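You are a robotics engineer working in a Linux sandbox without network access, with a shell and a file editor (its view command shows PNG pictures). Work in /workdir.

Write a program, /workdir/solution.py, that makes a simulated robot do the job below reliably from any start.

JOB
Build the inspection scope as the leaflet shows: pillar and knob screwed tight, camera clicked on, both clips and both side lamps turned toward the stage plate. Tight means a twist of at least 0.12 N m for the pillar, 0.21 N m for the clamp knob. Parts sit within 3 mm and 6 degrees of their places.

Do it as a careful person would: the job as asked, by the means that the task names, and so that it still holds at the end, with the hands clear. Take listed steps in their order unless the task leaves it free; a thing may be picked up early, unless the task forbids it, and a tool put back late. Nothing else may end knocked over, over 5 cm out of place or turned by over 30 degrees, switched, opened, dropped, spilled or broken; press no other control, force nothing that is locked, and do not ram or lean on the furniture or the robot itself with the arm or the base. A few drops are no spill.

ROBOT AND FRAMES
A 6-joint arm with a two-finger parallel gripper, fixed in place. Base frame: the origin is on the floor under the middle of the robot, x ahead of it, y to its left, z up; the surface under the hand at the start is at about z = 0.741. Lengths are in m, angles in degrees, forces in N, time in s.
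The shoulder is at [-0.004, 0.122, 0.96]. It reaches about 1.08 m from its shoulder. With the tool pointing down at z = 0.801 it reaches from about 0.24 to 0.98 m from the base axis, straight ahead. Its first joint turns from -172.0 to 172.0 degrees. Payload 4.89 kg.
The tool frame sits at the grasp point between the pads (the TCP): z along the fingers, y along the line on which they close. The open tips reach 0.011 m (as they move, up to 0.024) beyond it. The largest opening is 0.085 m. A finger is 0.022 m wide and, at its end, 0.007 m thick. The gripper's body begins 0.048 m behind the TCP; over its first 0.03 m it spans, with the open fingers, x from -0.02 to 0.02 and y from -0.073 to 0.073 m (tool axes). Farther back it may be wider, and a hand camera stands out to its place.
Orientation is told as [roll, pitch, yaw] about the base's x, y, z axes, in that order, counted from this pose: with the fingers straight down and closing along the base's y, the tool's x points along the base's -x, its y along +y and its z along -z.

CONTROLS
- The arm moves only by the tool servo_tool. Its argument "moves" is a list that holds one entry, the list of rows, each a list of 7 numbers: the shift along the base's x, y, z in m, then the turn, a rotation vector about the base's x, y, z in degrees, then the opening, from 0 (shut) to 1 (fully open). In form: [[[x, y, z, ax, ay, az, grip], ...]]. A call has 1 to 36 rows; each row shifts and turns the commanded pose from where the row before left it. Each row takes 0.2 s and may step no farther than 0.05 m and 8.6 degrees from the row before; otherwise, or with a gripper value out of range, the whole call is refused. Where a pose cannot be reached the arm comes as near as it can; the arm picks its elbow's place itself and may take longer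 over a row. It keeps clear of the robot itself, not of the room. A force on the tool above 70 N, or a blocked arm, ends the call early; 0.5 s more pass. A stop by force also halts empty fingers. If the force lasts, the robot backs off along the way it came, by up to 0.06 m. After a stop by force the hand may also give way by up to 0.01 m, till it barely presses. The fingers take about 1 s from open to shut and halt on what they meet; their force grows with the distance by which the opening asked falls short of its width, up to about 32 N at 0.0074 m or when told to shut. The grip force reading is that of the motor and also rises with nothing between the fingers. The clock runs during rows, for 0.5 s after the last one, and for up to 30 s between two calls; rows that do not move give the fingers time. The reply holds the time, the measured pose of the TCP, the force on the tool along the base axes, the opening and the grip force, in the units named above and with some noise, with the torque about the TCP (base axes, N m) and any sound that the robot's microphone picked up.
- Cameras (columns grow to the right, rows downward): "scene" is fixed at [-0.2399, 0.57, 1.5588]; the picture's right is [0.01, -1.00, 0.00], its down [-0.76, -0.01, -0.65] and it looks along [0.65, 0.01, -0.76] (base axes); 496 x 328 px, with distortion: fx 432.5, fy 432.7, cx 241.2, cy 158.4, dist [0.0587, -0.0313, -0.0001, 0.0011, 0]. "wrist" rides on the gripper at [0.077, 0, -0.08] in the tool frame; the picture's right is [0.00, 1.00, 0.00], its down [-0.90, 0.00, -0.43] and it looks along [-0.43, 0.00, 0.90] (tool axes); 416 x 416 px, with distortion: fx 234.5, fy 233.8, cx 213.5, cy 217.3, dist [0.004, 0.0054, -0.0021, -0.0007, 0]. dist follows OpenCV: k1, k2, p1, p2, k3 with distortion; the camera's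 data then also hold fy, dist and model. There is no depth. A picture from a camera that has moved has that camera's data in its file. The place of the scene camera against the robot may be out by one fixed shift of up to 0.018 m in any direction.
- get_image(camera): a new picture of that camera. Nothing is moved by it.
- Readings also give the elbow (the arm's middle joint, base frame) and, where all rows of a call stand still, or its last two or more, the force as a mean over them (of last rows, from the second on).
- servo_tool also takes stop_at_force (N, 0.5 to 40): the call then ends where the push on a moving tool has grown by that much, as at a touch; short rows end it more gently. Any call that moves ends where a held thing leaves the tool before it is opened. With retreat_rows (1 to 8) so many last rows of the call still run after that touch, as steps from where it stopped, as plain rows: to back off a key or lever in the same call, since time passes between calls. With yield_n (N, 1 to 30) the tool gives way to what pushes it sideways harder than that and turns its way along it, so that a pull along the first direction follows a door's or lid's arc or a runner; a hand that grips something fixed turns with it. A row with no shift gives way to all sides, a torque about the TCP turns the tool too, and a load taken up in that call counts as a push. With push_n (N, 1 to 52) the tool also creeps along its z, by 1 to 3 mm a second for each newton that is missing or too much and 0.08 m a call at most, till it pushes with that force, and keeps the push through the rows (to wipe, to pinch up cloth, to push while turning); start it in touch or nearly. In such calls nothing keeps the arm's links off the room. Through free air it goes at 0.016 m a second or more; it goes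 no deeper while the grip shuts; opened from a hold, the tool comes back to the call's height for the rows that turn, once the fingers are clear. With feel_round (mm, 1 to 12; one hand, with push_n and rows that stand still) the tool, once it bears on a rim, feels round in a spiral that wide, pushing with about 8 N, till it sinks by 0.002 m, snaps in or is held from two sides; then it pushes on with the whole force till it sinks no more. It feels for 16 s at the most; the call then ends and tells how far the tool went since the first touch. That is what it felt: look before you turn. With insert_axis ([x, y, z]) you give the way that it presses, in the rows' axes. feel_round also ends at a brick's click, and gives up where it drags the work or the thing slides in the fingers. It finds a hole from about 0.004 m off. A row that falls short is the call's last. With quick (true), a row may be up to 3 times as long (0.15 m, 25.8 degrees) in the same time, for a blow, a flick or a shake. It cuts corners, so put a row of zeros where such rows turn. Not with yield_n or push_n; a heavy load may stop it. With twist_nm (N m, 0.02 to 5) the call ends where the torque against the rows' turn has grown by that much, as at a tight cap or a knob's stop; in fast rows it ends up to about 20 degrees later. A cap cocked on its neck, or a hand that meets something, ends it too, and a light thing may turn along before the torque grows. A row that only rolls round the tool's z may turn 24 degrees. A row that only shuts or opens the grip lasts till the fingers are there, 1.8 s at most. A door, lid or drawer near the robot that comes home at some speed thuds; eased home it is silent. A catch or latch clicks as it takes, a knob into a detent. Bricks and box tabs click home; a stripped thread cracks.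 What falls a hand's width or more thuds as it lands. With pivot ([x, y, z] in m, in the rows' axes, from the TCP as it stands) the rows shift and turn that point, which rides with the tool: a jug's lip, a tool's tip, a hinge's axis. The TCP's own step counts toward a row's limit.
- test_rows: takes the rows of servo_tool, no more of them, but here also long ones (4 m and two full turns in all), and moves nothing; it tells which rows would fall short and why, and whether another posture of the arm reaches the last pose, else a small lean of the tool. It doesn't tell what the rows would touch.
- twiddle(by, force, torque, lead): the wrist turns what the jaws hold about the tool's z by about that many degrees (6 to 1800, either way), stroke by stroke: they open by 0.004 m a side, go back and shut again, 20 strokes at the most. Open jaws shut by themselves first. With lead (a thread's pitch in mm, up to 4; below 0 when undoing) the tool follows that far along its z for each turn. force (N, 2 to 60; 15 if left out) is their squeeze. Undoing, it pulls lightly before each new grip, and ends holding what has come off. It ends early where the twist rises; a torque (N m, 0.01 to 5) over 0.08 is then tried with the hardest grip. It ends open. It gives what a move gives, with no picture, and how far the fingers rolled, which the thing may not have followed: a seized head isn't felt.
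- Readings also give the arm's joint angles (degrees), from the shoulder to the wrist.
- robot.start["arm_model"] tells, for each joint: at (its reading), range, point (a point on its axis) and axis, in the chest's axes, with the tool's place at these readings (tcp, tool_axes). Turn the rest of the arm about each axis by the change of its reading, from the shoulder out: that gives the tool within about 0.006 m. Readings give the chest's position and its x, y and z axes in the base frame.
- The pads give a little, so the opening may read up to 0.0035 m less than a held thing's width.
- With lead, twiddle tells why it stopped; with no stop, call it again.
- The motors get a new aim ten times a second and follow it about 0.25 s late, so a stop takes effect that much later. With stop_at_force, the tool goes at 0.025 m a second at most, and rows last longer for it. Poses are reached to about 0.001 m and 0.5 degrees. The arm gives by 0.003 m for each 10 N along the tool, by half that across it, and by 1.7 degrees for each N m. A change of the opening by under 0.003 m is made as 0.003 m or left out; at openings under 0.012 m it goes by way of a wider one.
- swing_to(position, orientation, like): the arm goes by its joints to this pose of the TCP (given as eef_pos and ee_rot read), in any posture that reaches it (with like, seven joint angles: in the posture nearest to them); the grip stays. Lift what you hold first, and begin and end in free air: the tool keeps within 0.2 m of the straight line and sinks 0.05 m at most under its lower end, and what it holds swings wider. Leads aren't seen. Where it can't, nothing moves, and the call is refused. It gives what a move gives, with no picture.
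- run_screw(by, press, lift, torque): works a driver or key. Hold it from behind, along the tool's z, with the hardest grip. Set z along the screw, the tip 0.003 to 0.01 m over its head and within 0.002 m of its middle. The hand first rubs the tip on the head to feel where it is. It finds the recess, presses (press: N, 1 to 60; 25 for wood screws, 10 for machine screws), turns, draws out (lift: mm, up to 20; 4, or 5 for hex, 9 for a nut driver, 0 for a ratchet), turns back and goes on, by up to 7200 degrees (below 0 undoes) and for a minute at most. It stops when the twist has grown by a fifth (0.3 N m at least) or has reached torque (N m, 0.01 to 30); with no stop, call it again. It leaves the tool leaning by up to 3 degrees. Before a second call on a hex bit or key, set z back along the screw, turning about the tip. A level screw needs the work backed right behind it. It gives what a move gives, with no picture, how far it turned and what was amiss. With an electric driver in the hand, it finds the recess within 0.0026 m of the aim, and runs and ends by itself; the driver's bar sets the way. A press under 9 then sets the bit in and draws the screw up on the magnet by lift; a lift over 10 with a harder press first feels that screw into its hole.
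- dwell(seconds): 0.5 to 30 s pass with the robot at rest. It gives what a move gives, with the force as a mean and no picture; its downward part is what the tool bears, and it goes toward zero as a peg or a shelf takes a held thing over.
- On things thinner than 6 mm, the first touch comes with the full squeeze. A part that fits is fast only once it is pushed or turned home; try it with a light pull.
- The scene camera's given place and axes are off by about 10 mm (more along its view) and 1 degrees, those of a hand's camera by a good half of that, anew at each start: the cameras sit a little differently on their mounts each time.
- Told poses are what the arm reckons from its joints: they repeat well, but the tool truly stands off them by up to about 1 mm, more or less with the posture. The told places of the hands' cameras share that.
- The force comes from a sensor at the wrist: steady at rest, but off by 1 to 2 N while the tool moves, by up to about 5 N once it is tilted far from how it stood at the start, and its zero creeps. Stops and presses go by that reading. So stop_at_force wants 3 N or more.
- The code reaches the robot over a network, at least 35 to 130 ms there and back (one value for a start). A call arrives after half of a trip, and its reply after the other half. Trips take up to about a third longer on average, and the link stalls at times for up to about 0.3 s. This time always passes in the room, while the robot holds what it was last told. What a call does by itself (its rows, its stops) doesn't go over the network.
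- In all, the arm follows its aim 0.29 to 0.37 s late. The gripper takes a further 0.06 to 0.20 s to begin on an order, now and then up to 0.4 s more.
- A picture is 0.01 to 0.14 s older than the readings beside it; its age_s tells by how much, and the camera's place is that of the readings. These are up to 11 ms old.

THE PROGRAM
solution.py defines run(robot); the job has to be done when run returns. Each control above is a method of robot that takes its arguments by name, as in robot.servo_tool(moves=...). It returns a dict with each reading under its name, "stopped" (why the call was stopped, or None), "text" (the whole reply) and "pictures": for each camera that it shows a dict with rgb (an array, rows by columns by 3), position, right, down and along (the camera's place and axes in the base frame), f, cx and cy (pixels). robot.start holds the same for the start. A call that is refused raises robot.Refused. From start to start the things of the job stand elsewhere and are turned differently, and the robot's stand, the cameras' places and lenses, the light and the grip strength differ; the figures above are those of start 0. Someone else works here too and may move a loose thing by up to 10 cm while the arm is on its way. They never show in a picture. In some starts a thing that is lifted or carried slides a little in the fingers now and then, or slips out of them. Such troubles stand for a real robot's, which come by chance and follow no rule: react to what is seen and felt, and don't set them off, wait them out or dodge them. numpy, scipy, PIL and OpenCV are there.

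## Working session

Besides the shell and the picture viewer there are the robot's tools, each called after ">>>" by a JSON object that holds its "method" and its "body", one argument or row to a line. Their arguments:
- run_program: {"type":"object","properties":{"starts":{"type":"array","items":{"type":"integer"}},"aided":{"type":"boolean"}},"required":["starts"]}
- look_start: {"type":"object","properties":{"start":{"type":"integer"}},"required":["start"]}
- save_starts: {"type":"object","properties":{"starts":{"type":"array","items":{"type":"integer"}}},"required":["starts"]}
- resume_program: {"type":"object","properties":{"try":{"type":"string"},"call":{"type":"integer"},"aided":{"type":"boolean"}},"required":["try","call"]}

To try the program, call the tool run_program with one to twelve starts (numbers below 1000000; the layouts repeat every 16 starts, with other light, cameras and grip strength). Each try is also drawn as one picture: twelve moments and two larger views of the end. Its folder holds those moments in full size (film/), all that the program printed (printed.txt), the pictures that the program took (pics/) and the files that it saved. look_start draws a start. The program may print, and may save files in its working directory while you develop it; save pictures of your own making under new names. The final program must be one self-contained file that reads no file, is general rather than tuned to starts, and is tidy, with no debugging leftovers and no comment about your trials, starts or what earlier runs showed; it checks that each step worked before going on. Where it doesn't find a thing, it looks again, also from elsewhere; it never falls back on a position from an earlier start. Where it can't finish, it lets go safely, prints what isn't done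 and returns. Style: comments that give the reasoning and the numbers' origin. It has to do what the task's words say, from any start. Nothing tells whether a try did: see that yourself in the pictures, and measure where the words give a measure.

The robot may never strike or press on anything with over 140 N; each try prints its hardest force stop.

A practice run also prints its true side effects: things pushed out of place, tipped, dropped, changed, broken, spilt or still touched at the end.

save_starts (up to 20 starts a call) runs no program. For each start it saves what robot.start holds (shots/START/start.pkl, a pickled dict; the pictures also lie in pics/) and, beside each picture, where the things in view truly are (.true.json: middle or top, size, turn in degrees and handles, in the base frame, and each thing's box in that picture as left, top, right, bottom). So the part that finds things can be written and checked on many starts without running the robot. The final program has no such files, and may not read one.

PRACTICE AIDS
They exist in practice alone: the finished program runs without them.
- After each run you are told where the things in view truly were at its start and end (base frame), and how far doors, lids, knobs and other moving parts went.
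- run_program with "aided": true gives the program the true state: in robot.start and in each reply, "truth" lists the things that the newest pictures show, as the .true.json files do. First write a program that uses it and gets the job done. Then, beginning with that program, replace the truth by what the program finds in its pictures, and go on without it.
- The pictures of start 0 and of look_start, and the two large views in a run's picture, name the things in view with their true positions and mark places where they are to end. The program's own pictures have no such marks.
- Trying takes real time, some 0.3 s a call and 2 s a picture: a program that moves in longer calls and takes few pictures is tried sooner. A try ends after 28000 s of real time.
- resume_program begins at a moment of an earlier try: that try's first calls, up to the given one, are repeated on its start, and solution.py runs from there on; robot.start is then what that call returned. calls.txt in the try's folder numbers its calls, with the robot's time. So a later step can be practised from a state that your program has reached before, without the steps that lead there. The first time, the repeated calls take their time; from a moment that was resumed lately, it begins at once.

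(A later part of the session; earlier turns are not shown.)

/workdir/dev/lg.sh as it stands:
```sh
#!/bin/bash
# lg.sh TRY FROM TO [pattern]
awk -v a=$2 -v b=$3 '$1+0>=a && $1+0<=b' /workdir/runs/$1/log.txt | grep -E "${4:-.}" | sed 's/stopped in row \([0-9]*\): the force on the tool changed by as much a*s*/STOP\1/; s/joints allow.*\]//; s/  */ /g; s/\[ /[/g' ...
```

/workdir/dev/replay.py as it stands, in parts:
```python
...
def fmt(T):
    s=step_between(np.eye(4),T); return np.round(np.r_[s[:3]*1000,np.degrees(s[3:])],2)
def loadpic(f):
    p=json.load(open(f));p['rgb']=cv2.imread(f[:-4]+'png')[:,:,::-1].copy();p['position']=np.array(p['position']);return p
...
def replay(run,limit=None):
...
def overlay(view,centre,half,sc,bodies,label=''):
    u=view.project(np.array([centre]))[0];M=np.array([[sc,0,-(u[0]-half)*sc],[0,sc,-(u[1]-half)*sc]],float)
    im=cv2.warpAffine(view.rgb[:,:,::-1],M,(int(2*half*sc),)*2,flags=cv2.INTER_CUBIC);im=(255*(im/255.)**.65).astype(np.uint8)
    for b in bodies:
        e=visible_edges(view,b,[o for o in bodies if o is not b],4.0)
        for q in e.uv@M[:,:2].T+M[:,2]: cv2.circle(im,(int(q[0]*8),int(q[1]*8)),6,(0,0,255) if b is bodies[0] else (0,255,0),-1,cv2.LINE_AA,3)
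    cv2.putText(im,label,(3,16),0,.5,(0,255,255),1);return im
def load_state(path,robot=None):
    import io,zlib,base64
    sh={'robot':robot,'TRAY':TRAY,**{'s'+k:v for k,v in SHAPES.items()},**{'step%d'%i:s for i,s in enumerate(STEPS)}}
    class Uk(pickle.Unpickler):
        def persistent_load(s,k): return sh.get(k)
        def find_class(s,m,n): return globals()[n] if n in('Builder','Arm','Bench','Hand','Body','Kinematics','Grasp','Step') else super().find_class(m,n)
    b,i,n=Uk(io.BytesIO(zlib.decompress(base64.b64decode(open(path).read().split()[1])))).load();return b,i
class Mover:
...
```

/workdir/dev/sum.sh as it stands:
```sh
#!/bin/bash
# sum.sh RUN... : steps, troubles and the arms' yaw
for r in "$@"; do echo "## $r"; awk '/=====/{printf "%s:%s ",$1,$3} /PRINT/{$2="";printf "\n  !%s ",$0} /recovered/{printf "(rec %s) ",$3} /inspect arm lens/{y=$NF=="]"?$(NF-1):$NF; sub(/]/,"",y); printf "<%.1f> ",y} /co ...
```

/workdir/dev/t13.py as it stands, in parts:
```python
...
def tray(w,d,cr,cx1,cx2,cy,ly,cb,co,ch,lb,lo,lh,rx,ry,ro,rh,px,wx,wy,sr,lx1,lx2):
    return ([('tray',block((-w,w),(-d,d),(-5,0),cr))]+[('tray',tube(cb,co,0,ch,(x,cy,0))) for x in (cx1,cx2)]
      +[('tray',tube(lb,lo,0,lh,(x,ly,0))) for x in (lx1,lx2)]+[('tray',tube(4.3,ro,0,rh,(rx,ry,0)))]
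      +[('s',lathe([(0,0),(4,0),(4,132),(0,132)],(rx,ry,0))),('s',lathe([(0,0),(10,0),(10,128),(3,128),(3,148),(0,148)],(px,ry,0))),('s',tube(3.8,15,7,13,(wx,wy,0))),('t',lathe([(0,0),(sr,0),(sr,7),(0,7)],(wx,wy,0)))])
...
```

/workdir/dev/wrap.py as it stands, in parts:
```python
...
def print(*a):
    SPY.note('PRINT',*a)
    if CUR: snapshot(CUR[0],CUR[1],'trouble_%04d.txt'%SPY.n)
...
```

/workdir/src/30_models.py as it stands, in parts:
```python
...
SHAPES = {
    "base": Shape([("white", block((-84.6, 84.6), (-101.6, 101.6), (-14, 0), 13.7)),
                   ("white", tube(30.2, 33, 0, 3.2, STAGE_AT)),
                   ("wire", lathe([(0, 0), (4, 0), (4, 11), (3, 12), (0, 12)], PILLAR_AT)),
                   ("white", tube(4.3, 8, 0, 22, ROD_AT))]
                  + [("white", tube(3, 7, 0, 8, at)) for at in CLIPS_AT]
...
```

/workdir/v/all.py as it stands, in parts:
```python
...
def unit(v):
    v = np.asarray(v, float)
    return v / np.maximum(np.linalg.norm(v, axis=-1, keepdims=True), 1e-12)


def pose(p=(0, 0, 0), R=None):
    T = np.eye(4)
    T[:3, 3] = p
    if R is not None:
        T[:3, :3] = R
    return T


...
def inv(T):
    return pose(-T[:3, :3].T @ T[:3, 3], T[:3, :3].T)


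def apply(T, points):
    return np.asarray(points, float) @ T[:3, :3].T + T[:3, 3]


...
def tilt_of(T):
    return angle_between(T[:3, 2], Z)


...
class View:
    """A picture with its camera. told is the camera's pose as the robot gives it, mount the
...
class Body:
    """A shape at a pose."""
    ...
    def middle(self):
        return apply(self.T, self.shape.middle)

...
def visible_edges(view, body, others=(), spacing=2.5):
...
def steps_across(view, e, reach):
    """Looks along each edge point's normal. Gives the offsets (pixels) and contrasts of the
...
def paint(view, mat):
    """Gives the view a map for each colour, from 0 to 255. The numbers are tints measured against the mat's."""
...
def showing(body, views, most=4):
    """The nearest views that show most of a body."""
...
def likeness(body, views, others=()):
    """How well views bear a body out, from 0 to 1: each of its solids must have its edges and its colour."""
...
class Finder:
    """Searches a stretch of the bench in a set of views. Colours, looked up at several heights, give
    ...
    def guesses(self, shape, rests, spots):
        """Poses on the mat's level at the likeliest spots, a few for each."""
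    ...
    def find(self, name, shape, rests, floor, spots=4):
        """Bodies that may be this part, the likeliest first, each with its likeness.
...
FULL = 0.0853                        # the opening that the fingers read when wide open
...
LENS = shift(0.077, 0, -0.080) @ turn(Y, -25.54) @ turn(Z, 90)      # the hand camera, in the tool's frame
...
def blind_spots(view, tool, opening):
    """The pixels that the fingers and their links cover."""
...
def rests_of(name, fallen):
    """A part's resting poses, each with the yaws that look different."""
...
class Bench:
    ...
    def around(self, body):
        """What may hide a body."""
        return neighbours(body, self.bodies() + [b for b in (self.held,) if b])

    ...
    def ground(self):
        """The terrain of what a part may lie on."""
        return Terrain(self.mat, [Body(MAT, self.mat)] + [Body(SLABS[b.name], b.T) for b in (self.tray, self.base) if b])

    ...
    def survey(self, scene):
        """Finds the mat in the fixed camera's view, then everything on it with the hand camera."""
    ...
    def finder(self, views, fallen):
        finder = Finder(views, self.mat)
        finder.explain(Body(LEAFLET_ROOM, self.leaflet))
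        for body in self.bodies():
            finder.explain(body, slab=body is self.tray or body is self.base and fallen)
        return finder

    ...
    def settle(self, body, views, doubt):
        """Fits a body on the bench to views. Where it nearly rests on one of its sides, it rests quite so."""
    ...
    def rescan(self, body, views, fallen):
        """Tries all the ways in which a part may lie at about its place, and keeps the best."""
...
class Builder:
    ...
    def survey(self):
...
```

```bash
cd /workdir; dev/sum.sh $(ls runs | tail -9) | cut -c1-260; dev/lg.sh 027_start40 0 200 'survey|exam|recov|PRINT' 600 | cut -c1-150 | head -60; grep survey runs/027_start40/log.txt
```

```text
## 027_start20
59:0 (rec clip) 118:1 150:2 180:3 223:4 254:5 314:6 352:7 387:8 421:9 453:10 <-2.4> <-1.0> <0.5> <-1.3> 547:11 627:12 (lamp unconfirmed 0.55) (rec lamp) 736:13 <-1.5> 774:14 806:15 END

## 027_start32
(rec base) 52:0 
  !81  pillar: things have moved 204:1 
  !210  rod: things have moved 250:2 279:3 314:4 412:5 462:6 498:7 532:8 566:9 598:10 <-4.7> <-0.6> <1.4> <-2.0> <2.4> <3.0> <-1.6> <1.9> <4.3> <0.9> 971:11 1131:12 1242:13 <1.0> 1287:14 
  !1303  adapter: stopped in row 19: the held thing left the tool; the commanded pose is now the measured one (adapter unconfirmed 0.39) (rec adapter) 1385:15 END

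## 027_start37
38:0 103:1 139:2 168:3 202:4 233:5 268:6 302:7 334:8 369:9 401:10 <-1.8> <-0.9> <0.5> <-1.5> <-0.5> <2.1> <0.6> 549:11 596:12 682:13 <0.6> 721:14 753:15 END

## 027_start38
35:0 75:1 111:2 
  !120  plate: things have moved (rec plate) 165:3 201:4 232:5 263:6 297:7 329:8 363:9 399:10 <-2.8> <-1.4> <0.8> <-0.2> 509:11 597:12 669:13 <-0.6> 707:14 740:15 END

## 027_start40
(rec base) 89:0 

## 027_start41
(rec base) 52:0 91:1 132:2 161:3 195:4 226:5 257:6 291:7 325:8 359:9 395:10 <-4.6> <-3.4> <0.8> <-0.5> 489:11 528:12 605:13 <-0.9> 644:14 676:15 END

## 027_start44
(rec base) 64:0 (rec lamp) 
  !111  pillar: things have moved 252:1 288:2 (plate unconfirmed 0.64) 350:3 393:4 429:5 461:6 495:7 534:8 590:9 626:10 <-4.1> <-2.0> <1.2> <-0.4> 865:11 927:12 1058:13 <-1.0> 1100:14 1136:15 END

## 027_start46
38:0 (rec clip) 119:1 156:2 185:3 219:4 251:5 311:6 346:7 379:8 413:9 445:10 <-3.1> <-1.8> <1.0> <-1.1> 539:11 593:12 670:13 <-1.1> 708:14 740:15 END

## 027_start65
46:0 86:1 123:2 
  !129  plate: things have moved (rec lens) 175:3 209:4 259:5 
  !275  clip: stopped in row 5: the held thing left the tool; the commanded pose is now the measured one 
  !289  clip: things have moved (rec clip) 444:6 478:7 
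  !494  short sleeve: stopped in row 19: the held thing left the tool; the commanded pose is now the measured one (short unconfirmed False) (rec short) 548:8 583:9 616:10 <-1.9> <-0.2> <0.2> <-1.1> 710:11 789:12 866:13 <-1.4> 905:14 937:15 END

44 examine base True 0.45 [0.7 -0.71 0.92 -0.6 0.16 0.06] tilt 0 [-10. -84. 17.]
44 recovered base
65 examine knob True 0.46 [0.51 -0.77 0.61 -0.84 0.16 0.03] tilt 0 [231. 48. 14.]
73 examine clip False 0.16 [49.18 2.6 -9.87 1.56 19.01 -178.77] tilt 98 [-243. -316. 5.]
81 examine clip False 0.26 [33.17 3.02 18.24 2.7 175.92 25.61] tilt 111 [-86. -308. -2.]
89 examine clip False 0.21 [-0.32 3.97 1.43 -20.98 6.5 -0.18] tilt 112 [126. -309. -2.]
89 survey [-0.21 -2.46 3.06 0.57 -0.02 -0.28] [('clip', None)] [('pillar', 0.4), ('rod', 0.39), ('washer', 0.49), ('lens arm', 0.58), ('ring lamp', 0.
115 examine clip False 0.18 [-0.36 -9.31 0.79 -3.6 -1.43 0.31] tilt 90 [110. -309. -3.]
119 examine clip False 0.16 [0.67 -8.04 -0.55 -13.81 0.78 4.24] tilt 71 [85. -302. 1.]
135 examine clip False 0.09 [52. 7.06 2.25 16.98 -120.44 -18.14] tilt 90 [160. -338. 2.]
139 examine clip False 0.04 [3.57 1.66 -4.03 4.26 -90. -6.5 ] tilt 90 [289. -337. 3.]
143 examine clip False 0.10 [-24.73 1.99 -7.76 -1.38 -0.69 9.05] tilt 14 [479. -241. 4.]
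175 examine clip False 0.22 [36.2 20.32 4.29 40.3 -2.95 -168.94] tilt 14 [335. -25. 10.]
183 examine clip False 0.21 [0.05 5.33 -4.51 9.73 -1.91 -5.24] tilt 15 [482. -4. 0.]
198 examine clip False 0.15 [-4.67 7.81 -7.05 -0.1 0.24 0.72] tilt 90 [-457. 8. -6.]
 self.recover(min(self.missing, key=lambda entry: KIT.index(entry[0]))[0])
 File "solution.py", line 1520, in recover
89 survey [-0.21 -2.46  3.06  0.57 -0.02 -0.28] [('clip', None)] [('pillar', 0.4), ('rod', 0.39), ('washer', 0.49), ('lens arm', 0.58), ('ring lamp', 0.46), ('lens', 0.51), ('long sleeve', 0.61), ('plate', 0.68), ('short sleeve', 0.54), ('lamp', 0.55), ('clip', 0.64), ('camera', 0.52), ('knob', 0.46), ('adapter', 0.52), ('lamp', 0.51)]
```

```bash
cd /workdir && cat > dev/t38.py <<'EOF'
exec(open('/workdir/dev/replay.py').read())
run='027_start40'
b,i=load_state(f'/workdir/runs/{run}/trouble_end.txt',Mover());arm=b.arm;B=b.bench
print([(p.name,p.middle.round(3)*1000) for p in B.loose if p.name=='clip'],B.tray is not None)
files=sorted(glob.glob(f'/workdir/runs/{run}/pics/*_wrist.json'),key=lambda f:int(os.path.basename(f).split('_')[0]))[1:]
V=[]
for f in files:
    p=loadpic(f);p['position']=p['position']-np.median(arm.offsets,axis=0);v=View(p,arm.mount);v.tool,v.opening=v.told@inv(LENS),FULL;v.blind=blind_spots(v,v.tool,v.opening);v.file=f;V.append(paint(v,B.tint))
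for target in ([.417,.548,.75],[.58,.504,.755]):
    if all(np.linalg.norm(p.middle-target)>.02 for p in B.loose): break
print(target,apply(inv(B.mat),np.array(target))*1000)
body=Body(SHAPES['clip'],pose(np.array(target)),'clip');S=showing(body,V,6)
def cm(v,k):
    w=copy.copy(v);w.rgb=np.dstack([v.colours[k]]*3);return w
print(SHAPES['clip'].colours)
cv2.imwrite('/workdir/v/a.png',np.vstack([np.hstack([overlay(f(v),np.array(target),50,2.4,[],'%s %.2f'%(v.file[-14:-11],np.linalg.norm(v.eye-target))) for v in S]) for f in(lambda v:v,lambda v:cm(v,'steel'),lambda v:cm(v,'wire'))]))
EOF
python dev/t38.py; grep -n '"clip"' src/30_models.py
```

```text
[('clip', array([417., 549., 750.]))] True
[0.58, 0.504, 0.755] [ 151.74 -153.5    12.74]
['steel' 'wire']
42:    "clip": Shape([("steel", lathe([(0, 0), (2.3, 0), (2.3, 7.3), (5.5, 7.3), (5.5, 19.5), (4.8, 21.8), (0, 21.8)])),
```

View /workdir/v/a.png

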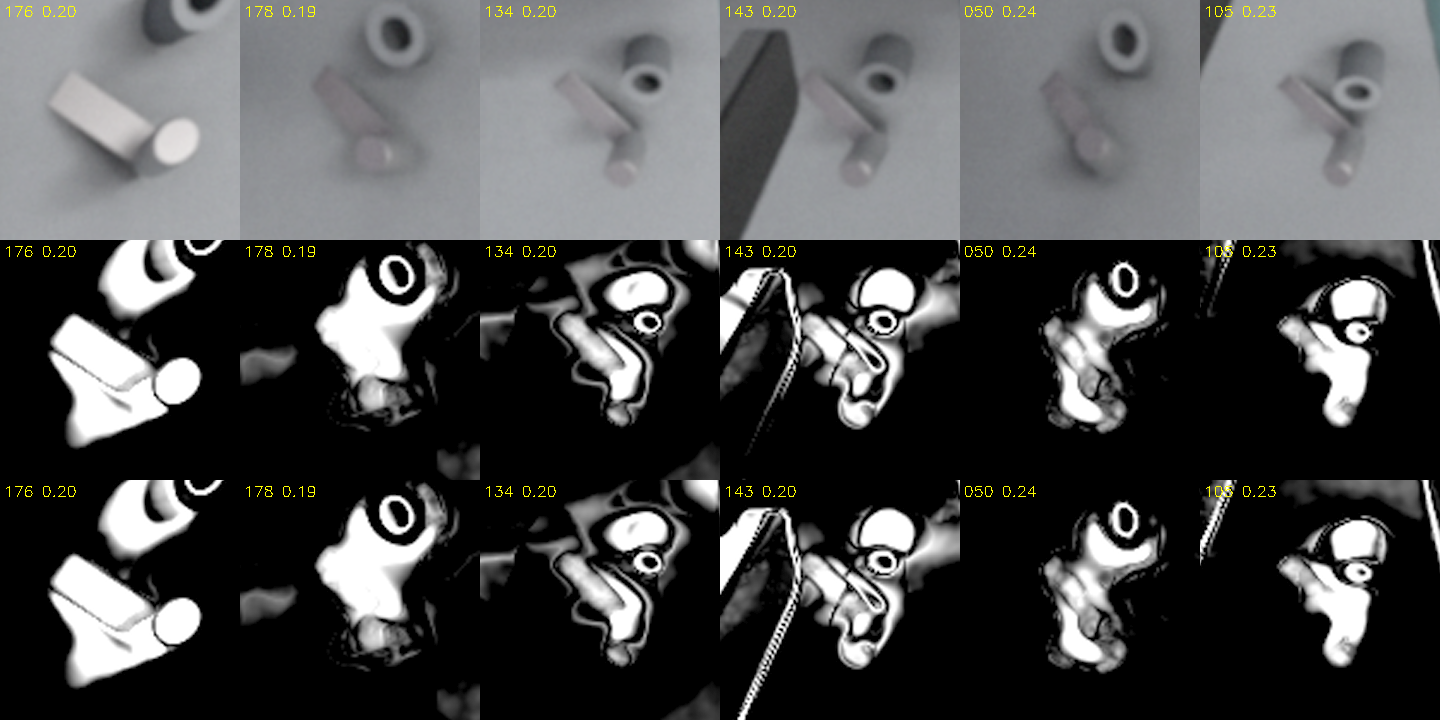

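```bash
cd /workdir && cat >> dev/t38.py <<'EOF'
G=B.ground()
for lo,hi in((0,9),(0,15),(0,len(V))):
    F_=B.finder(V[lo:hi],False);r=F_.find('clip',SHAPES['clip'],rests_of('clip',False),G,10)
    seen=[]
    for x in r:
        if all(np.linalg.norm(x.middle-y.middle)>.02 for y in seen): seen.append(x)
    print(hi,[(round(x.likeness,2),np.round(apply(inv(B.mat),x.middle)*1000)[:2]) for x in seen])
    print('  colour order',[np.round(apply(inv(B.mat),T[:3,3])*1000)[:2] for T in F_.guesses(SHAPES['clip'],rests_of('clip',False),10)][::6])
x=min(r,key=lambda x:np.linalg.norm(x.middle-target)-x.likeness*.1);B.settle(x,S[:4],.004);B.rescan(x,S[:4],False);print(x.likeness,x.middle,tilt_of(x.T))
for v in showing(x,V,14): print(v.file[-14:-11],'%.2f %.2f'%(np.linalg.norm(v.eye-target),likeness(x,[v],B.around(x))),np.round(unit(x.middle-v.eye),2),np.median(steps_across(v,visible_edges(v,x),2)[1][:,0]).round(3))
x2=[p for p in B.loose if p.name=='clip'][0]
print([round(likeness(x2,[v],B.around(x2)),2) for v in showing(x2,V,8)])
EOF
python dev/t38.py; sed -n 42,46p src/30_models.py
```

```text
[('clip', array([417., 549., 750.]))] True
[0.58, 0.504, 0.755] [ 151.74 -153.5    12.74]
['steel' 'wire']
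9 [(0.51, array([ 152., -153.])), (0.36, array([ 103., -308.])), (0.34, array([ 257., -308.])), (0.31, array([ 126., -310.])), (0.23, array([332., -26.])), (0.18, array([345., -11.])), (0.14, array([ 243., -174.])), (0.05, array([ 265., -178.]))]
  colour order [array([ 262., -174.]), array([ 260., -183.]), array([ 148., -142.]), array([356., -18.]), array([337., -27.]), array([351., -21.]), array([ 272., -177.]), array([ 254., -187.]), array([ 254., -310.]), array([ 244., -298.]), array([ 153., -153.]), array([  98., -306.]), array([  81., -309.]), array([  95., -294.])]
15 [(0.55, array([ 152., -153.])), (0.4, array([ 101., -308.])), (0.37, array([ 129., -308.])), (0.34, array([ 256., -308.])), (0.25, array([332., -26.])), (0.19, array([345., -11.])), (0.16, array([ 242., -174.])), (0.06, array([ 266., -176.]))]
  colour order [array([ 263., -184.]), array([ 256., -170.]), array([ 166., -148.]), array([356., -18.]), array([ 257., -187.]), array([ 257., -164.]), array([ 256., -183.]), array([335., -22.]), array([ 140., -141.]), array([ 158., -154.]), array([ 271., -303.]), array([ 100., -298.]), array([  81., -309.]), array([ 113., -298.])]
98 [(0.5, array([ 152., -153.])), (0.24, array([-270.,  171.])), (0.22, array([-454.,    4.])), (0.17, array([166., -10.])), (0.17, array([335., -25.])), (0.12, array([ 243., -171.])), (0.11, array([ 328., -242.])), (0.09, array([350., -10.]))]
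  colour order [array([355., -22.]), array([353., -13.]), array([348., -21.]), array([ 260., -180.]), array([-433.,    2.]), array([-442.,   -3.]), array([ 145., -139.]), array([-256.,  167.]), array([ 302., -243.]), array([ 332., -241.]), array([167., -16.]), array([ 260., -187.]), array([ 140., -151.]), array([ 158., -144.])]
0.5025803732324231 [0.58 0.5  0.75] 13.844445561614702
178 0.19 0.21 [ 0.3  -0.24 -0.92] 0.064
176 0.20 0.71 [-0.28  0.33 -0.9 ] 0.268
134 0.20 0.44 [ 0.65  0.37 -0.67] 0.102
143 0.20 0.48 [ 0.71  0.25 -0.66] 0.117
111 0.22 0.55 [ 0.22  0.8  -0.56] 0.176
105 0.23 0.47 [ 0.77  0.34 -0.55] 0.123
161 0.24 0.48 [ 0.54  0.64 -0.55] 0.126
050 0.24 0.25 [ 0.08 -0.3  -0.95] 0.061
141 0.25 0.36 [ 0.96  0.1  -0.27] 0.13
145 0.25 0.47 [ 0.71  0.56 -0.42] 0.159
154 0.25 0.38 [ 0.67  0.27 -0.69] 0.096
136 0.25 0.44 [ 0.65  0.64 -0.41] 0.128
156 0.25 0.55 [ 0.23  0.69 -0.69] 0.205
107 0.26 0.46 [ 0.61  0.68 -0.42] 0.126
[0.39, 0.56, 0.6, 0.54, 0.41, 0.5, 0.39, 0.49]
    "clip": Shape([("steel", lathe([(0, 0), (2.3, 0), (2.3, 7.3), (5.5, 7.3), (5.5, 19.5), (4.8, 21.8), (0, 21.8)])),
                   ("wire", block((0, 32.1), (-4.5, 4.5), (7.4, 8.3)))]),
    "ring lamp": arm_shape("lit", 18, 22, 36),
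    "lens arm": arm_shape("blue", 22, 19.4, 26),
    "washer": Shape([("steel", tube(3.8, 15, 0, 6, chamfer=1))]),
```

```bash
cd /workdir && cat > dev/t39.py <<'EOF'
exec(open('/workdir/dev/replay.py').read())
b=replay(sys.argv[1]);NAME=sys.argv[2]
of=Finder.find
def find(s,name,*a):
    r=of(s,name,*a);seen=[]
    for x in r:
        if all(np.linalg.norm(x.middle-y.middle)>.02 for y in seen): seen.append(x)
    if name==NAME: print('find',name,len(s.views),[(round(x.likeness,2),np.round(apply(inv(s.mat),x.middle)*1000)[:2]) for x in seen[:5]],'tray',b.bench.tray and fmt(inv(s.mat)@b.bench.tray.T),[(p.name,np.round(apply(inv(s.mat),p.middle)*1000)[:2]) for p in b.bench.loose if np.linalg.norm(apply(inv(s.mat),p.middle)[:2]-(.152,-.153))<.06])
    return r
Finder.find=find
b.survey();print(b.bench.missing)
EOF
python dev/t39.py 027_start40 clip; head -c 1500 runs/027_start40/log.txt
```

```text
find clip 9 [(0.55, array([   5., -237.])), (0.31, array([ 177., -342.])), (0.26, array([333., -26.])), (0.22, array([ 159., -158.])), (0.17, array([347., -11.]))] tray [ 232.64 -123.88    2.93    0.13   -0.     -0.09] []
find clip 9 [(0.33, array([ 261., -301.])), (0.31, array([ 177., -342.])), (0.26, array([333., -26.])), (0.22, array([ 159., -158.])), (0.17, array([347., -11.]))] tray [ 232.64 -123.88    2.93    0.13   -0.     -0.09] []
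find clip 15 [(0.36, array([  94., -307.])), (0.33, array([ 123., -307.])), (0.32, array([ -93., -307.])), (0.26, array([ 152., -152.])), (0.26, array([ 263., -304.]))] tray [ 231.27 -123.49    4.67   -0.02   -0.11    0.04] []
[('clip', None)]
44 examine base True 0.45 [ 0.7  -0.71  0.92 -0.6   0.16  0.06] tilt 0 [-10. -84.  17.]
44 recovered base
65 examine knob True 0.46 [ 0.51 -0.77  0.61 -0.84  0.16  0.03] tilt 0 [231.  48.  14.]
73 examine clip False 0.16 [  49.18    2.6    -9.87    1.56   19.01 -178.77] tilt 98 [-243. -316.    5.]
81 examine clip False 0.26 [ 33.17   3.02  18.24   2.7  175.92  25.61] tilt 111 [ -86. -308.   -2.]
89 examine clip False 0.21 [ -0.32   3.97   1.43 -20.98   6.5   -0.18] tilt 112 [ 126. -309.   -2.]
89 survey [-0.21 -2.46  3.06  0.57 -0.02 -0.28] [('clip', None)] [('pillar', 0.4), ('rod', 0.39), ('washer', 0.49), ('lens arm', 0.58), ('ring lamp', 0.46), ('lens', 0.51), ('long sleeve', 0.61), ('plate', 0.68), ('short sleeve', 0.54), ('lamp', 0.55), ('clip', 0.64), ('camera', 0.52), ('knob', 0.46), ('adapter', 0.52), ('lamp', 0.51)]
89 ===== 0 pillar t=193 cpu=49 MB=455
115 examine clip False 0.18 [-0.36 -9.31  0.79 -3.6  -1.43  0.31] tilt 90 [ 110. -309.   -3.]
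119 examine clip False 0.16 [  0.67  -8.04  -0.55 -13.81   0.78   4.24] tilt 71 [  85. -302.    1.]
135 examine clip False 0.09 [  52.      7.06    2.25   16.98 -120.44  -18.14] tilt 90 [ 160. -338.    2.]
139 examine clip False 0.04 [  3.57   1.66  -4.03   4.26 -90.    -6.5 ] tilt 90 [ 289. -337.    3.]
143 examine clip False 0.10 [-24.73   1.99  -7.76  -1.38  -0.69   9.05] tilt 14 [ 479. -241.    4.]
175 examine clip False 0.22 [  36.2    20.32    4.29   40.3    -2.95 -168.94] tilt 14 [335. -25.  10.]
182 travel/look [866.4
```

```bash
cd /workdir && for r in runs/02[67]*; do echo ${r:5} $(grep -E "inspect arm|confirm (ring lamp|lens arm)" $r/log.txt | sed 's/\]//' | awk '{t=($2=="confirm")?"c":""; n=($2=="confirm")?$3:$4; printf "%s%s%.1f ", t, substr(n,1,1), $NF}'); done; grep -n "PILLAR_AT\|ROD_AT" src/30_models.py; sed -n 1,35p src/30_models.py
```

```text
026_start18 cr-0.3 cl-0.4 l-3.6 r-2.3 l-2.1 r-1.6 l0.9 l-1.6 r-1.7 l-0.7 r-1.4 l2.5 l0.9 r-0.7 l0.7 r-0.7
026_start19 cr0.6 cl0.2 l-3.0 r-2.5 l-2.3 r-2.2 l0.7 l-0.0 r-2.1 l-0.3 r-2.0
026_start23 cr0.0 cl-0.1 l-0.9 r-0.8 l-0.8 r-0.7
026_start27 cr0.2 cl0.1 l-4.0 r-2.6 l-2.8 r-2.1 l0.8 l-1.1 r-2.0 l-1.5 r-2.1
026_start29 cr0.1 cl-0.5 l-3.7 r-2.2 l-2.5 r-1.8 l0.7 l-0.4 r-1.6 l-0.6 r-1.7
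026_start31 cr-0.2 cl-0.2 l-1.6 r-1.6 l-0.5 r-1.2 l0.1 l-0.8 r-1.2 l-1.1 r-1.3
026_start42 cr0.3 cl0.1 l-2.8 r-1.7 l-1.8 r-1.3 l0.4 l-0.6 r-1.1 l-0.8 r-1.1
026_start49 cr-0.0 cl-0.3 l-2.9 r-2.1 l-1.6 r-1.7 l0.5 l-0.8 r-1.5 l-1.1 r-1.4
027_start20 cr0.1 cl0.0 l-2.4 r-0.2 l-1.0 r0.3 l0.5 l-1.3 r0.1 l-1.5 r0.0
027_start32 cr0.5 cl0.7 l-4.7 r-3.4 l-0.6 r-1.7 l1.4 l-2.0 r-2.2 l2.4 r-0.3 l3.0 l-1.6 r-1.9 l1.9 r-0.7 l4.3 l0.9 r-0.6 l1.0 r-0.7
027_start37 cr0.0 cl0.1 l-1.8 r-0.4 l-0.9 r-0.1 l0.5 l-1.5 r-0.4 l-0.5 r-0.1 l2.1 l0.6 r-0.1 l0.6 r-0.2
027_start38 cr0.1 cl-0.2 l-2.8 r-2.0 l-1.4 r-1.6 l0.8 l-0.2 r-1.3 l-0.6 r-1.4
027_start40
027_start41 cr-0.2 cl-0.1 l-4.6 r-3.2 l-3.4 r-2.8 l0.8 l-0.5 r-2.4 l-0.9 r-2.4
027_start44 cr-0.3 cl0.2 l-4.1 r-3.5 l-2.0 r-2.6 l1.2 l-0.4 r-1.9 l-1.0 r-1.9
027_start46 cr0.1 cl0.2 l-3.1 r-1.9 l-1.8 r-1.5 l1.0 l-1.1 r-1.5 l-1.1 r-1.6
027_start65 cr-0.1 cl0.1 l-1.9 r-1.2 l-0.2 r-0.5 l0.2 l-1.1 r-0.6 l-1.4 r-0.8
7:STAGE_AT, PILLAR_AT, ROD_AT = (0, -22, 0), (0, 58, 0), (0, 88, 0)
32:                   ("wire", lathe([(0, 0), (4, 0), (4, 11), (3, 12), (0, 12)], PILLAR_AT)),
33:                   ("white", tube(4.3, 8, 0, 22, ROD_AT))]


# ---------------------------------------------------------------- the parts
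# All measures in mm, fitted to close pictures of the parts. A part's z is its axis, from its foot.
# The base's frame lies on its top, with the label toward -y.

STAGE_AT, PILLAR_AT, ROD_AT = (0, -22, 0), (0, 58, 0), (0, 88, 0)
CLIPS_AT, LAMPS_AT = ((48, -22, 0), (-48, -22, 0)), ((68, 24, 0), (-68, 24, 0))


def arm_shape(colour, height, bore, outer):
    """The ring lamp and the lens arm: a ring 80 mm ahead of the pillar's eye, the rod's eye 30 mm behind."""
    return Shape([(colour, tube(bore, outer, 0, height, (0, -80, 0), 1)),
                  (colour, tube(10.4, 16, 0, height, chamfer=1)),
                  (colour, tube(4.4, 9, 0, height, (0, 30, 0), 1)),
                  (colour, block((-10.8, 10.8), (-77 + bore, -11.7), (0, height))),
                  (colour, block((-6, 6), (13, 24), (0, height)))], fused=True)


def lamp_shape():
    t = np.linspace(0, 1, 9)[:, None]
    knots = np.array([(0, 40), (0, 57.5), (0.8, 67.5), (13.3, 67.4)])
    neck = (1 - t) ** 3 * knots[0] + 3 * t * (1 - t) * ((1 - t) * knots[1] + t * knots[2]) + t ** 3 * knots[3]
    return Shape([("black", lathe([(0, 0), (3.9, 0), (3.9, 13), (7.4, 13), (7.4, 37), (3, 40), (0, 40)])),
                  ("wire", hose(neck, 2.3)),
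                  ("black", lathe([(0, 0), (3.5, 0), (6.9, 3.5), (6.9, 17.7), (0, 17.7)], (13.3, 0, 67.4), 126.5))])


SHAPES = {
    "base": Shape([("white", block((-84.6, 84.6), (-101.6, 101.6), (-14, 0), 13.7)),
                   ("white", tube(30.2, 33, 0, 3.2, STAGE_AT)),
                   ("wire", lathe([(0, 0), (4, 0), (4, 11), (3, 12), (0, 12)], PILLAR_AT)),
                   ("white", tube(4.3, 8, 0, 22, ROD_AT))]
                  + [("white", tube(3, 7, 0, 8, at)) for at in CLIPS_AT]
                  + [("black", tube(4.8, 9, 0, 14, at)) for at in LAMPS_AT]),
```

```bash
cd /workdir && P='sight|PRINT|plan|took|home|confirm|exam|set_down|recov|STOP|stopped'; dev/lg.sh 027_start44 289 350 "$P" 130; echo; dev/lg.sh 027_start20 628 736 "$P" 130; echo;  dev/lg.sh 027_start65 260 444 "$P" 130
```

```text
294 examine plate True 0.67 [-0.03 -0.31 -0.26 -0.09 0. -0.88] tilt 0 [52. -222. 3.]
294 plan plate 2.8 lean 0/0 True [0. 0. 1.5]
301 took plate w57.1 [-0.91 0. -0.16 0. -0.02 0. ]
303 sight plate 0.59 [0.3 0.05 -0.24 0.19 -0.04 0.02]
306 sight plate 0.62 [0.33 -0.08 0.13 -0.02 1.27 0.22]
309 sight plate 0.64 [-3.21 0.16 -1.78 -0.25 -11.64 0.01]
312 sight plate 0.50 [0.28 -0.04 3.01 0.08 7.71 0.09]
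315 sight plate 0.50 [0.19 -0.07 -0.21 0.07 -0.13 -0.19]
316 lower/attempt [575.9 668.2 779.2] F [0.6 0. 1.1] M [4 2 1] w57.1 STOP10
316 home [0.44 -1.25 3.55] [-0.23 -0.19 1.81]
321 confirm plate False 0.64 [-2.02 2.92 0.66 -5.42 7.46 -179.24]
327 examine plate True 0.63 [0.23 -0.45 0.44 2.28 1.21 -7.08] tilt 3 [-18. -40. 19.]
327 plan plate 8.3 lean 1/4 True [-7.72 6.36 4. ]
334 took plate w56.8 [0.34 0. 0.27 0. -0.14 -0. ]
336 sight plate 0.64 [0.45 -0.09 0.08 -0.01 0.49 0.16]
338 sight plate 0.65 [0.09 0.03 0.06 -0.06 0.42 -0.29]
341 sight plate 0.73 [-2.58 0. 0.29 0.09 -5.24 -0.08]
344 sight plate 0.53 [0.08 -0.19 -0.02 0.02 0.12 -0.22]
345 lower/attempt [570.3 666.4 781.6] F [0.2 -0.7 0.1] M [14 8 0] w56.8 STOP11
345 home [-0.35 0.32 2.44] [-0.66 -0.59 1.55]
350 confirm plate True 0.58 [0.22 0.76 -0.59 -1.76 0.43 74.82]

633 examine lamp True 0.55 [-0.49 0.75 0.23 0.06 0.24 -0.09] tilt 90 [-205. -99. 7.]
633 plan lamp 7.0 lean 44/45 True [-0.04 2. 25. ]
640 took lamp w14.9 [-0.23 0. 0.05 0. 0.18 0. ]
641 lift/attempt [325.2 772.3 783.4] F [-0.7 -0.6 -1.3] M [3 -25 4] w0.0 stopped in row 7: the held thing left the tool; the comma
643 confirm lamp False 0.55 [-84.67 -44.68 7.87 88.47 -18.3 -19.83]
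655 examine lamp True 0.57 [-0.01 0.39 -0.02 0.24 0.21 0.19] tilt 90 [-203. -98. 7.]
655 recovered lamp
661 examine lamp True 0.55 [0.04 -0.73 -0.04 0.05 -0.26 0.07] tilt 90 [-203. -98. 7.]
661 plan lamp 7.9 lean 39/50 True [-0.04 2. 23. ]
668 took lamp w14.9 [-0.62 0. -0.6 0. 0.33 0. ]
670 sight lamp 0.44 [-0.05 -0.14 -0.11 0.21 -0.44 0.72]
673 sight lamp 0.48 [-0.08 0.15 0.12 -0.21 -0.86 1.32]
676 sight lamp 0.49 [0.02 0.03 0.06 -0.03 0.05 -0.04]
679 sight lamp 0.48 [-0.07 -0.08 -0.1 0.01 0.03 0.05]
683 lower/attempt [410.8 695.1 794.6] F [-0.9 -0.2 0.7] M [0 -20 0] w14.9 STOP11
683 home [0.08 0.1 0.82] [0.01 0.64 1.31]
688 confirm lamp True 0.47 [-0.41 -0.38 1. -1.59 1.38 161.17]
692 examine camera True 0.68 [0.15 -0.32 -0.62 -0.01 -0.01 -0.13] tilt 0 [204. -75. 27.]
696 examine adapter True 0.61 [0.19 -0.35 0.26 -0. 0.01 -7.81] tilt 0 [168. 50. 20.]
704 took lamp w14.9 [0.63 0. -0.04 0. -0.36 0. ]
710 confirm lamp True 0.57 [-0.84 -0.12 0.75 -0.17 4.35 80.46]
717 took lamp w14.9 [0.25 0. -0.46 0. 0.11 -0. ]
723 confirm lamp True 0.55 [-1.18 -0.12 0.32 -0.58 2.3 -3.23]
730 took lamp w14.9 [-0.22 0. -0.05 0. 0.21 -0. ]
736 confirm lamp True 0.55 [-0.76 -0.84 0.67 -2.15 2.13 -2.57]

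265 examine clip True 0.54 [0.23 0.04 0.18 -0.26 0.09 0.03] tilt 90 [376. -101. 5.]
265 plan clip 11.4 lean 8/8 False [26.48 1. 7.85]
272 took clip w0.8 [0.43 -0. 0.31 -0. 0.05 0. ]
274 sight clip 0.00 [-0. -0. -0. -0. 0. -0.]
275 travel/carry [710.6 234.6 892.1] F [-1.2 0.9 1.3] M [-13 -15 1] w0.0 stopped in row 5: the held thing left the tool; the comma
275 PRINT clip: stopped in row 5: the held thing left the tool; the commanded pose is now the measured one
277 sight clip 0.00 [0. 0. -0. 0. -0. -0.]
279 sight clip 0.00 [0. 0. 0. -0. 0. 0.]
281 set_down/park [238. 507.2 767.1] F [-0.2 0.1 -0.2] M [-4 -3 0] w0.0 STOP12
289 examine clip False 0.01 [-0.78 0.01 1.91 0.17 -0.66 -0.12] tilt 90 [-133. -235. 3.]
289 PRINT clip: things have moved
301 examine clip False 0.06 [25.37 3.64 -13.18 14.19 23.33 -171.6 ] tilt 107 [54. -351. 2.]
323 examine clip False 0.12 [24.58 1.18 27.76 -5.9 179.29 -0.47] tilt 90 [481. -235. 2.]
332 examine clip False 0.18 [-3.64 12.74 19.84 88.77 18.49 -19.57] tilt 90 [-451. 6. 2.]
336 examine clip False 0.11 [10.09 1.09 6.13 -0.38 -1.54 -4.58] tilt 89 [194. -20. 10.]
357 examine clip False 0.08 [26.56 2.2 10.42 -102.17 104.3 -47.88] tilt 72 [273. -337. -0.]
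361 examine clip False 0.06 [-15.88 8.58 26.5 -9.72 91.24 -12.72] tilt 90 [167. -343. -2.]
369 examine clip True 0.41 [-3.77 1.69 14.11 156.24 -1.13 82.93] tilt 90 [394. -119. 4.]
369 recovered clip
379 examine clip True 0.46 [0.1 1.77 -1.02 0.31 -1.78 -3.82] tilt 90 [393. -119. 4.]
379 plan clip 5.0 lean 5/6 False [0.21 -1.99 20.5 ]
386 took clip w10.8 [-0.21 0. 0.04 -0. -0.01 0. ]
388 sight clip 0.52 [-0.06 -0.07 -0.12 0.02 0.01 -0.16]
391 sight clip 0.41 [-0.07 0.03 0.09 -0.01 0.19 -0.34]
393 set_down/attempt [134.9 644.2 769.9] F [-0.2 0.5 0.8] M [-5 -3 0] w10.8 STOP10
405 examine clip True 0.41 [0.16 0.07 -0.02 -0.27 0.17 0.26] tilt 90 [-310. -235. 5.]
405 plan clip 9.3 lean 54/35 True [-0.16 5. 9. ]
412 took clip w10.8 [0.13 0. -0.52 0. -0.07 -0. ]
414 sight clip 0.36 [0.12 -0.01 0.17 -0.02 0.14 0.14]
417 sight clip 0.44 [-0.06 -0.1 -0.08 0.02 -0.33 -0.57]
420 sight clip 0.51 [0.05 0. 0.01 -0.05 0.11 0.51]
423 sight clip 0.51 [-0. -0.07 0.08 -0. 0.18 -0.08]
426 lower/attempt [399.5 556.6 785.1] F [-2.3 0.2 -1.5] M [-23 -31 20] w10.8 STOP10
426 home [0.35 0.14 0.27] [0.29 0.63 -0.57]
431 confirm clip True 0.63 [0.01 0.65 -0.12 0.48 -0.94 44.7 ]
438 took clip w10.8 [0.2 0. -0.27 0. -0.09 0. ]
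444 confirm clip True 0.63 [-0.21 -0.05 0.78 0.09 -0.03 1.23]
```

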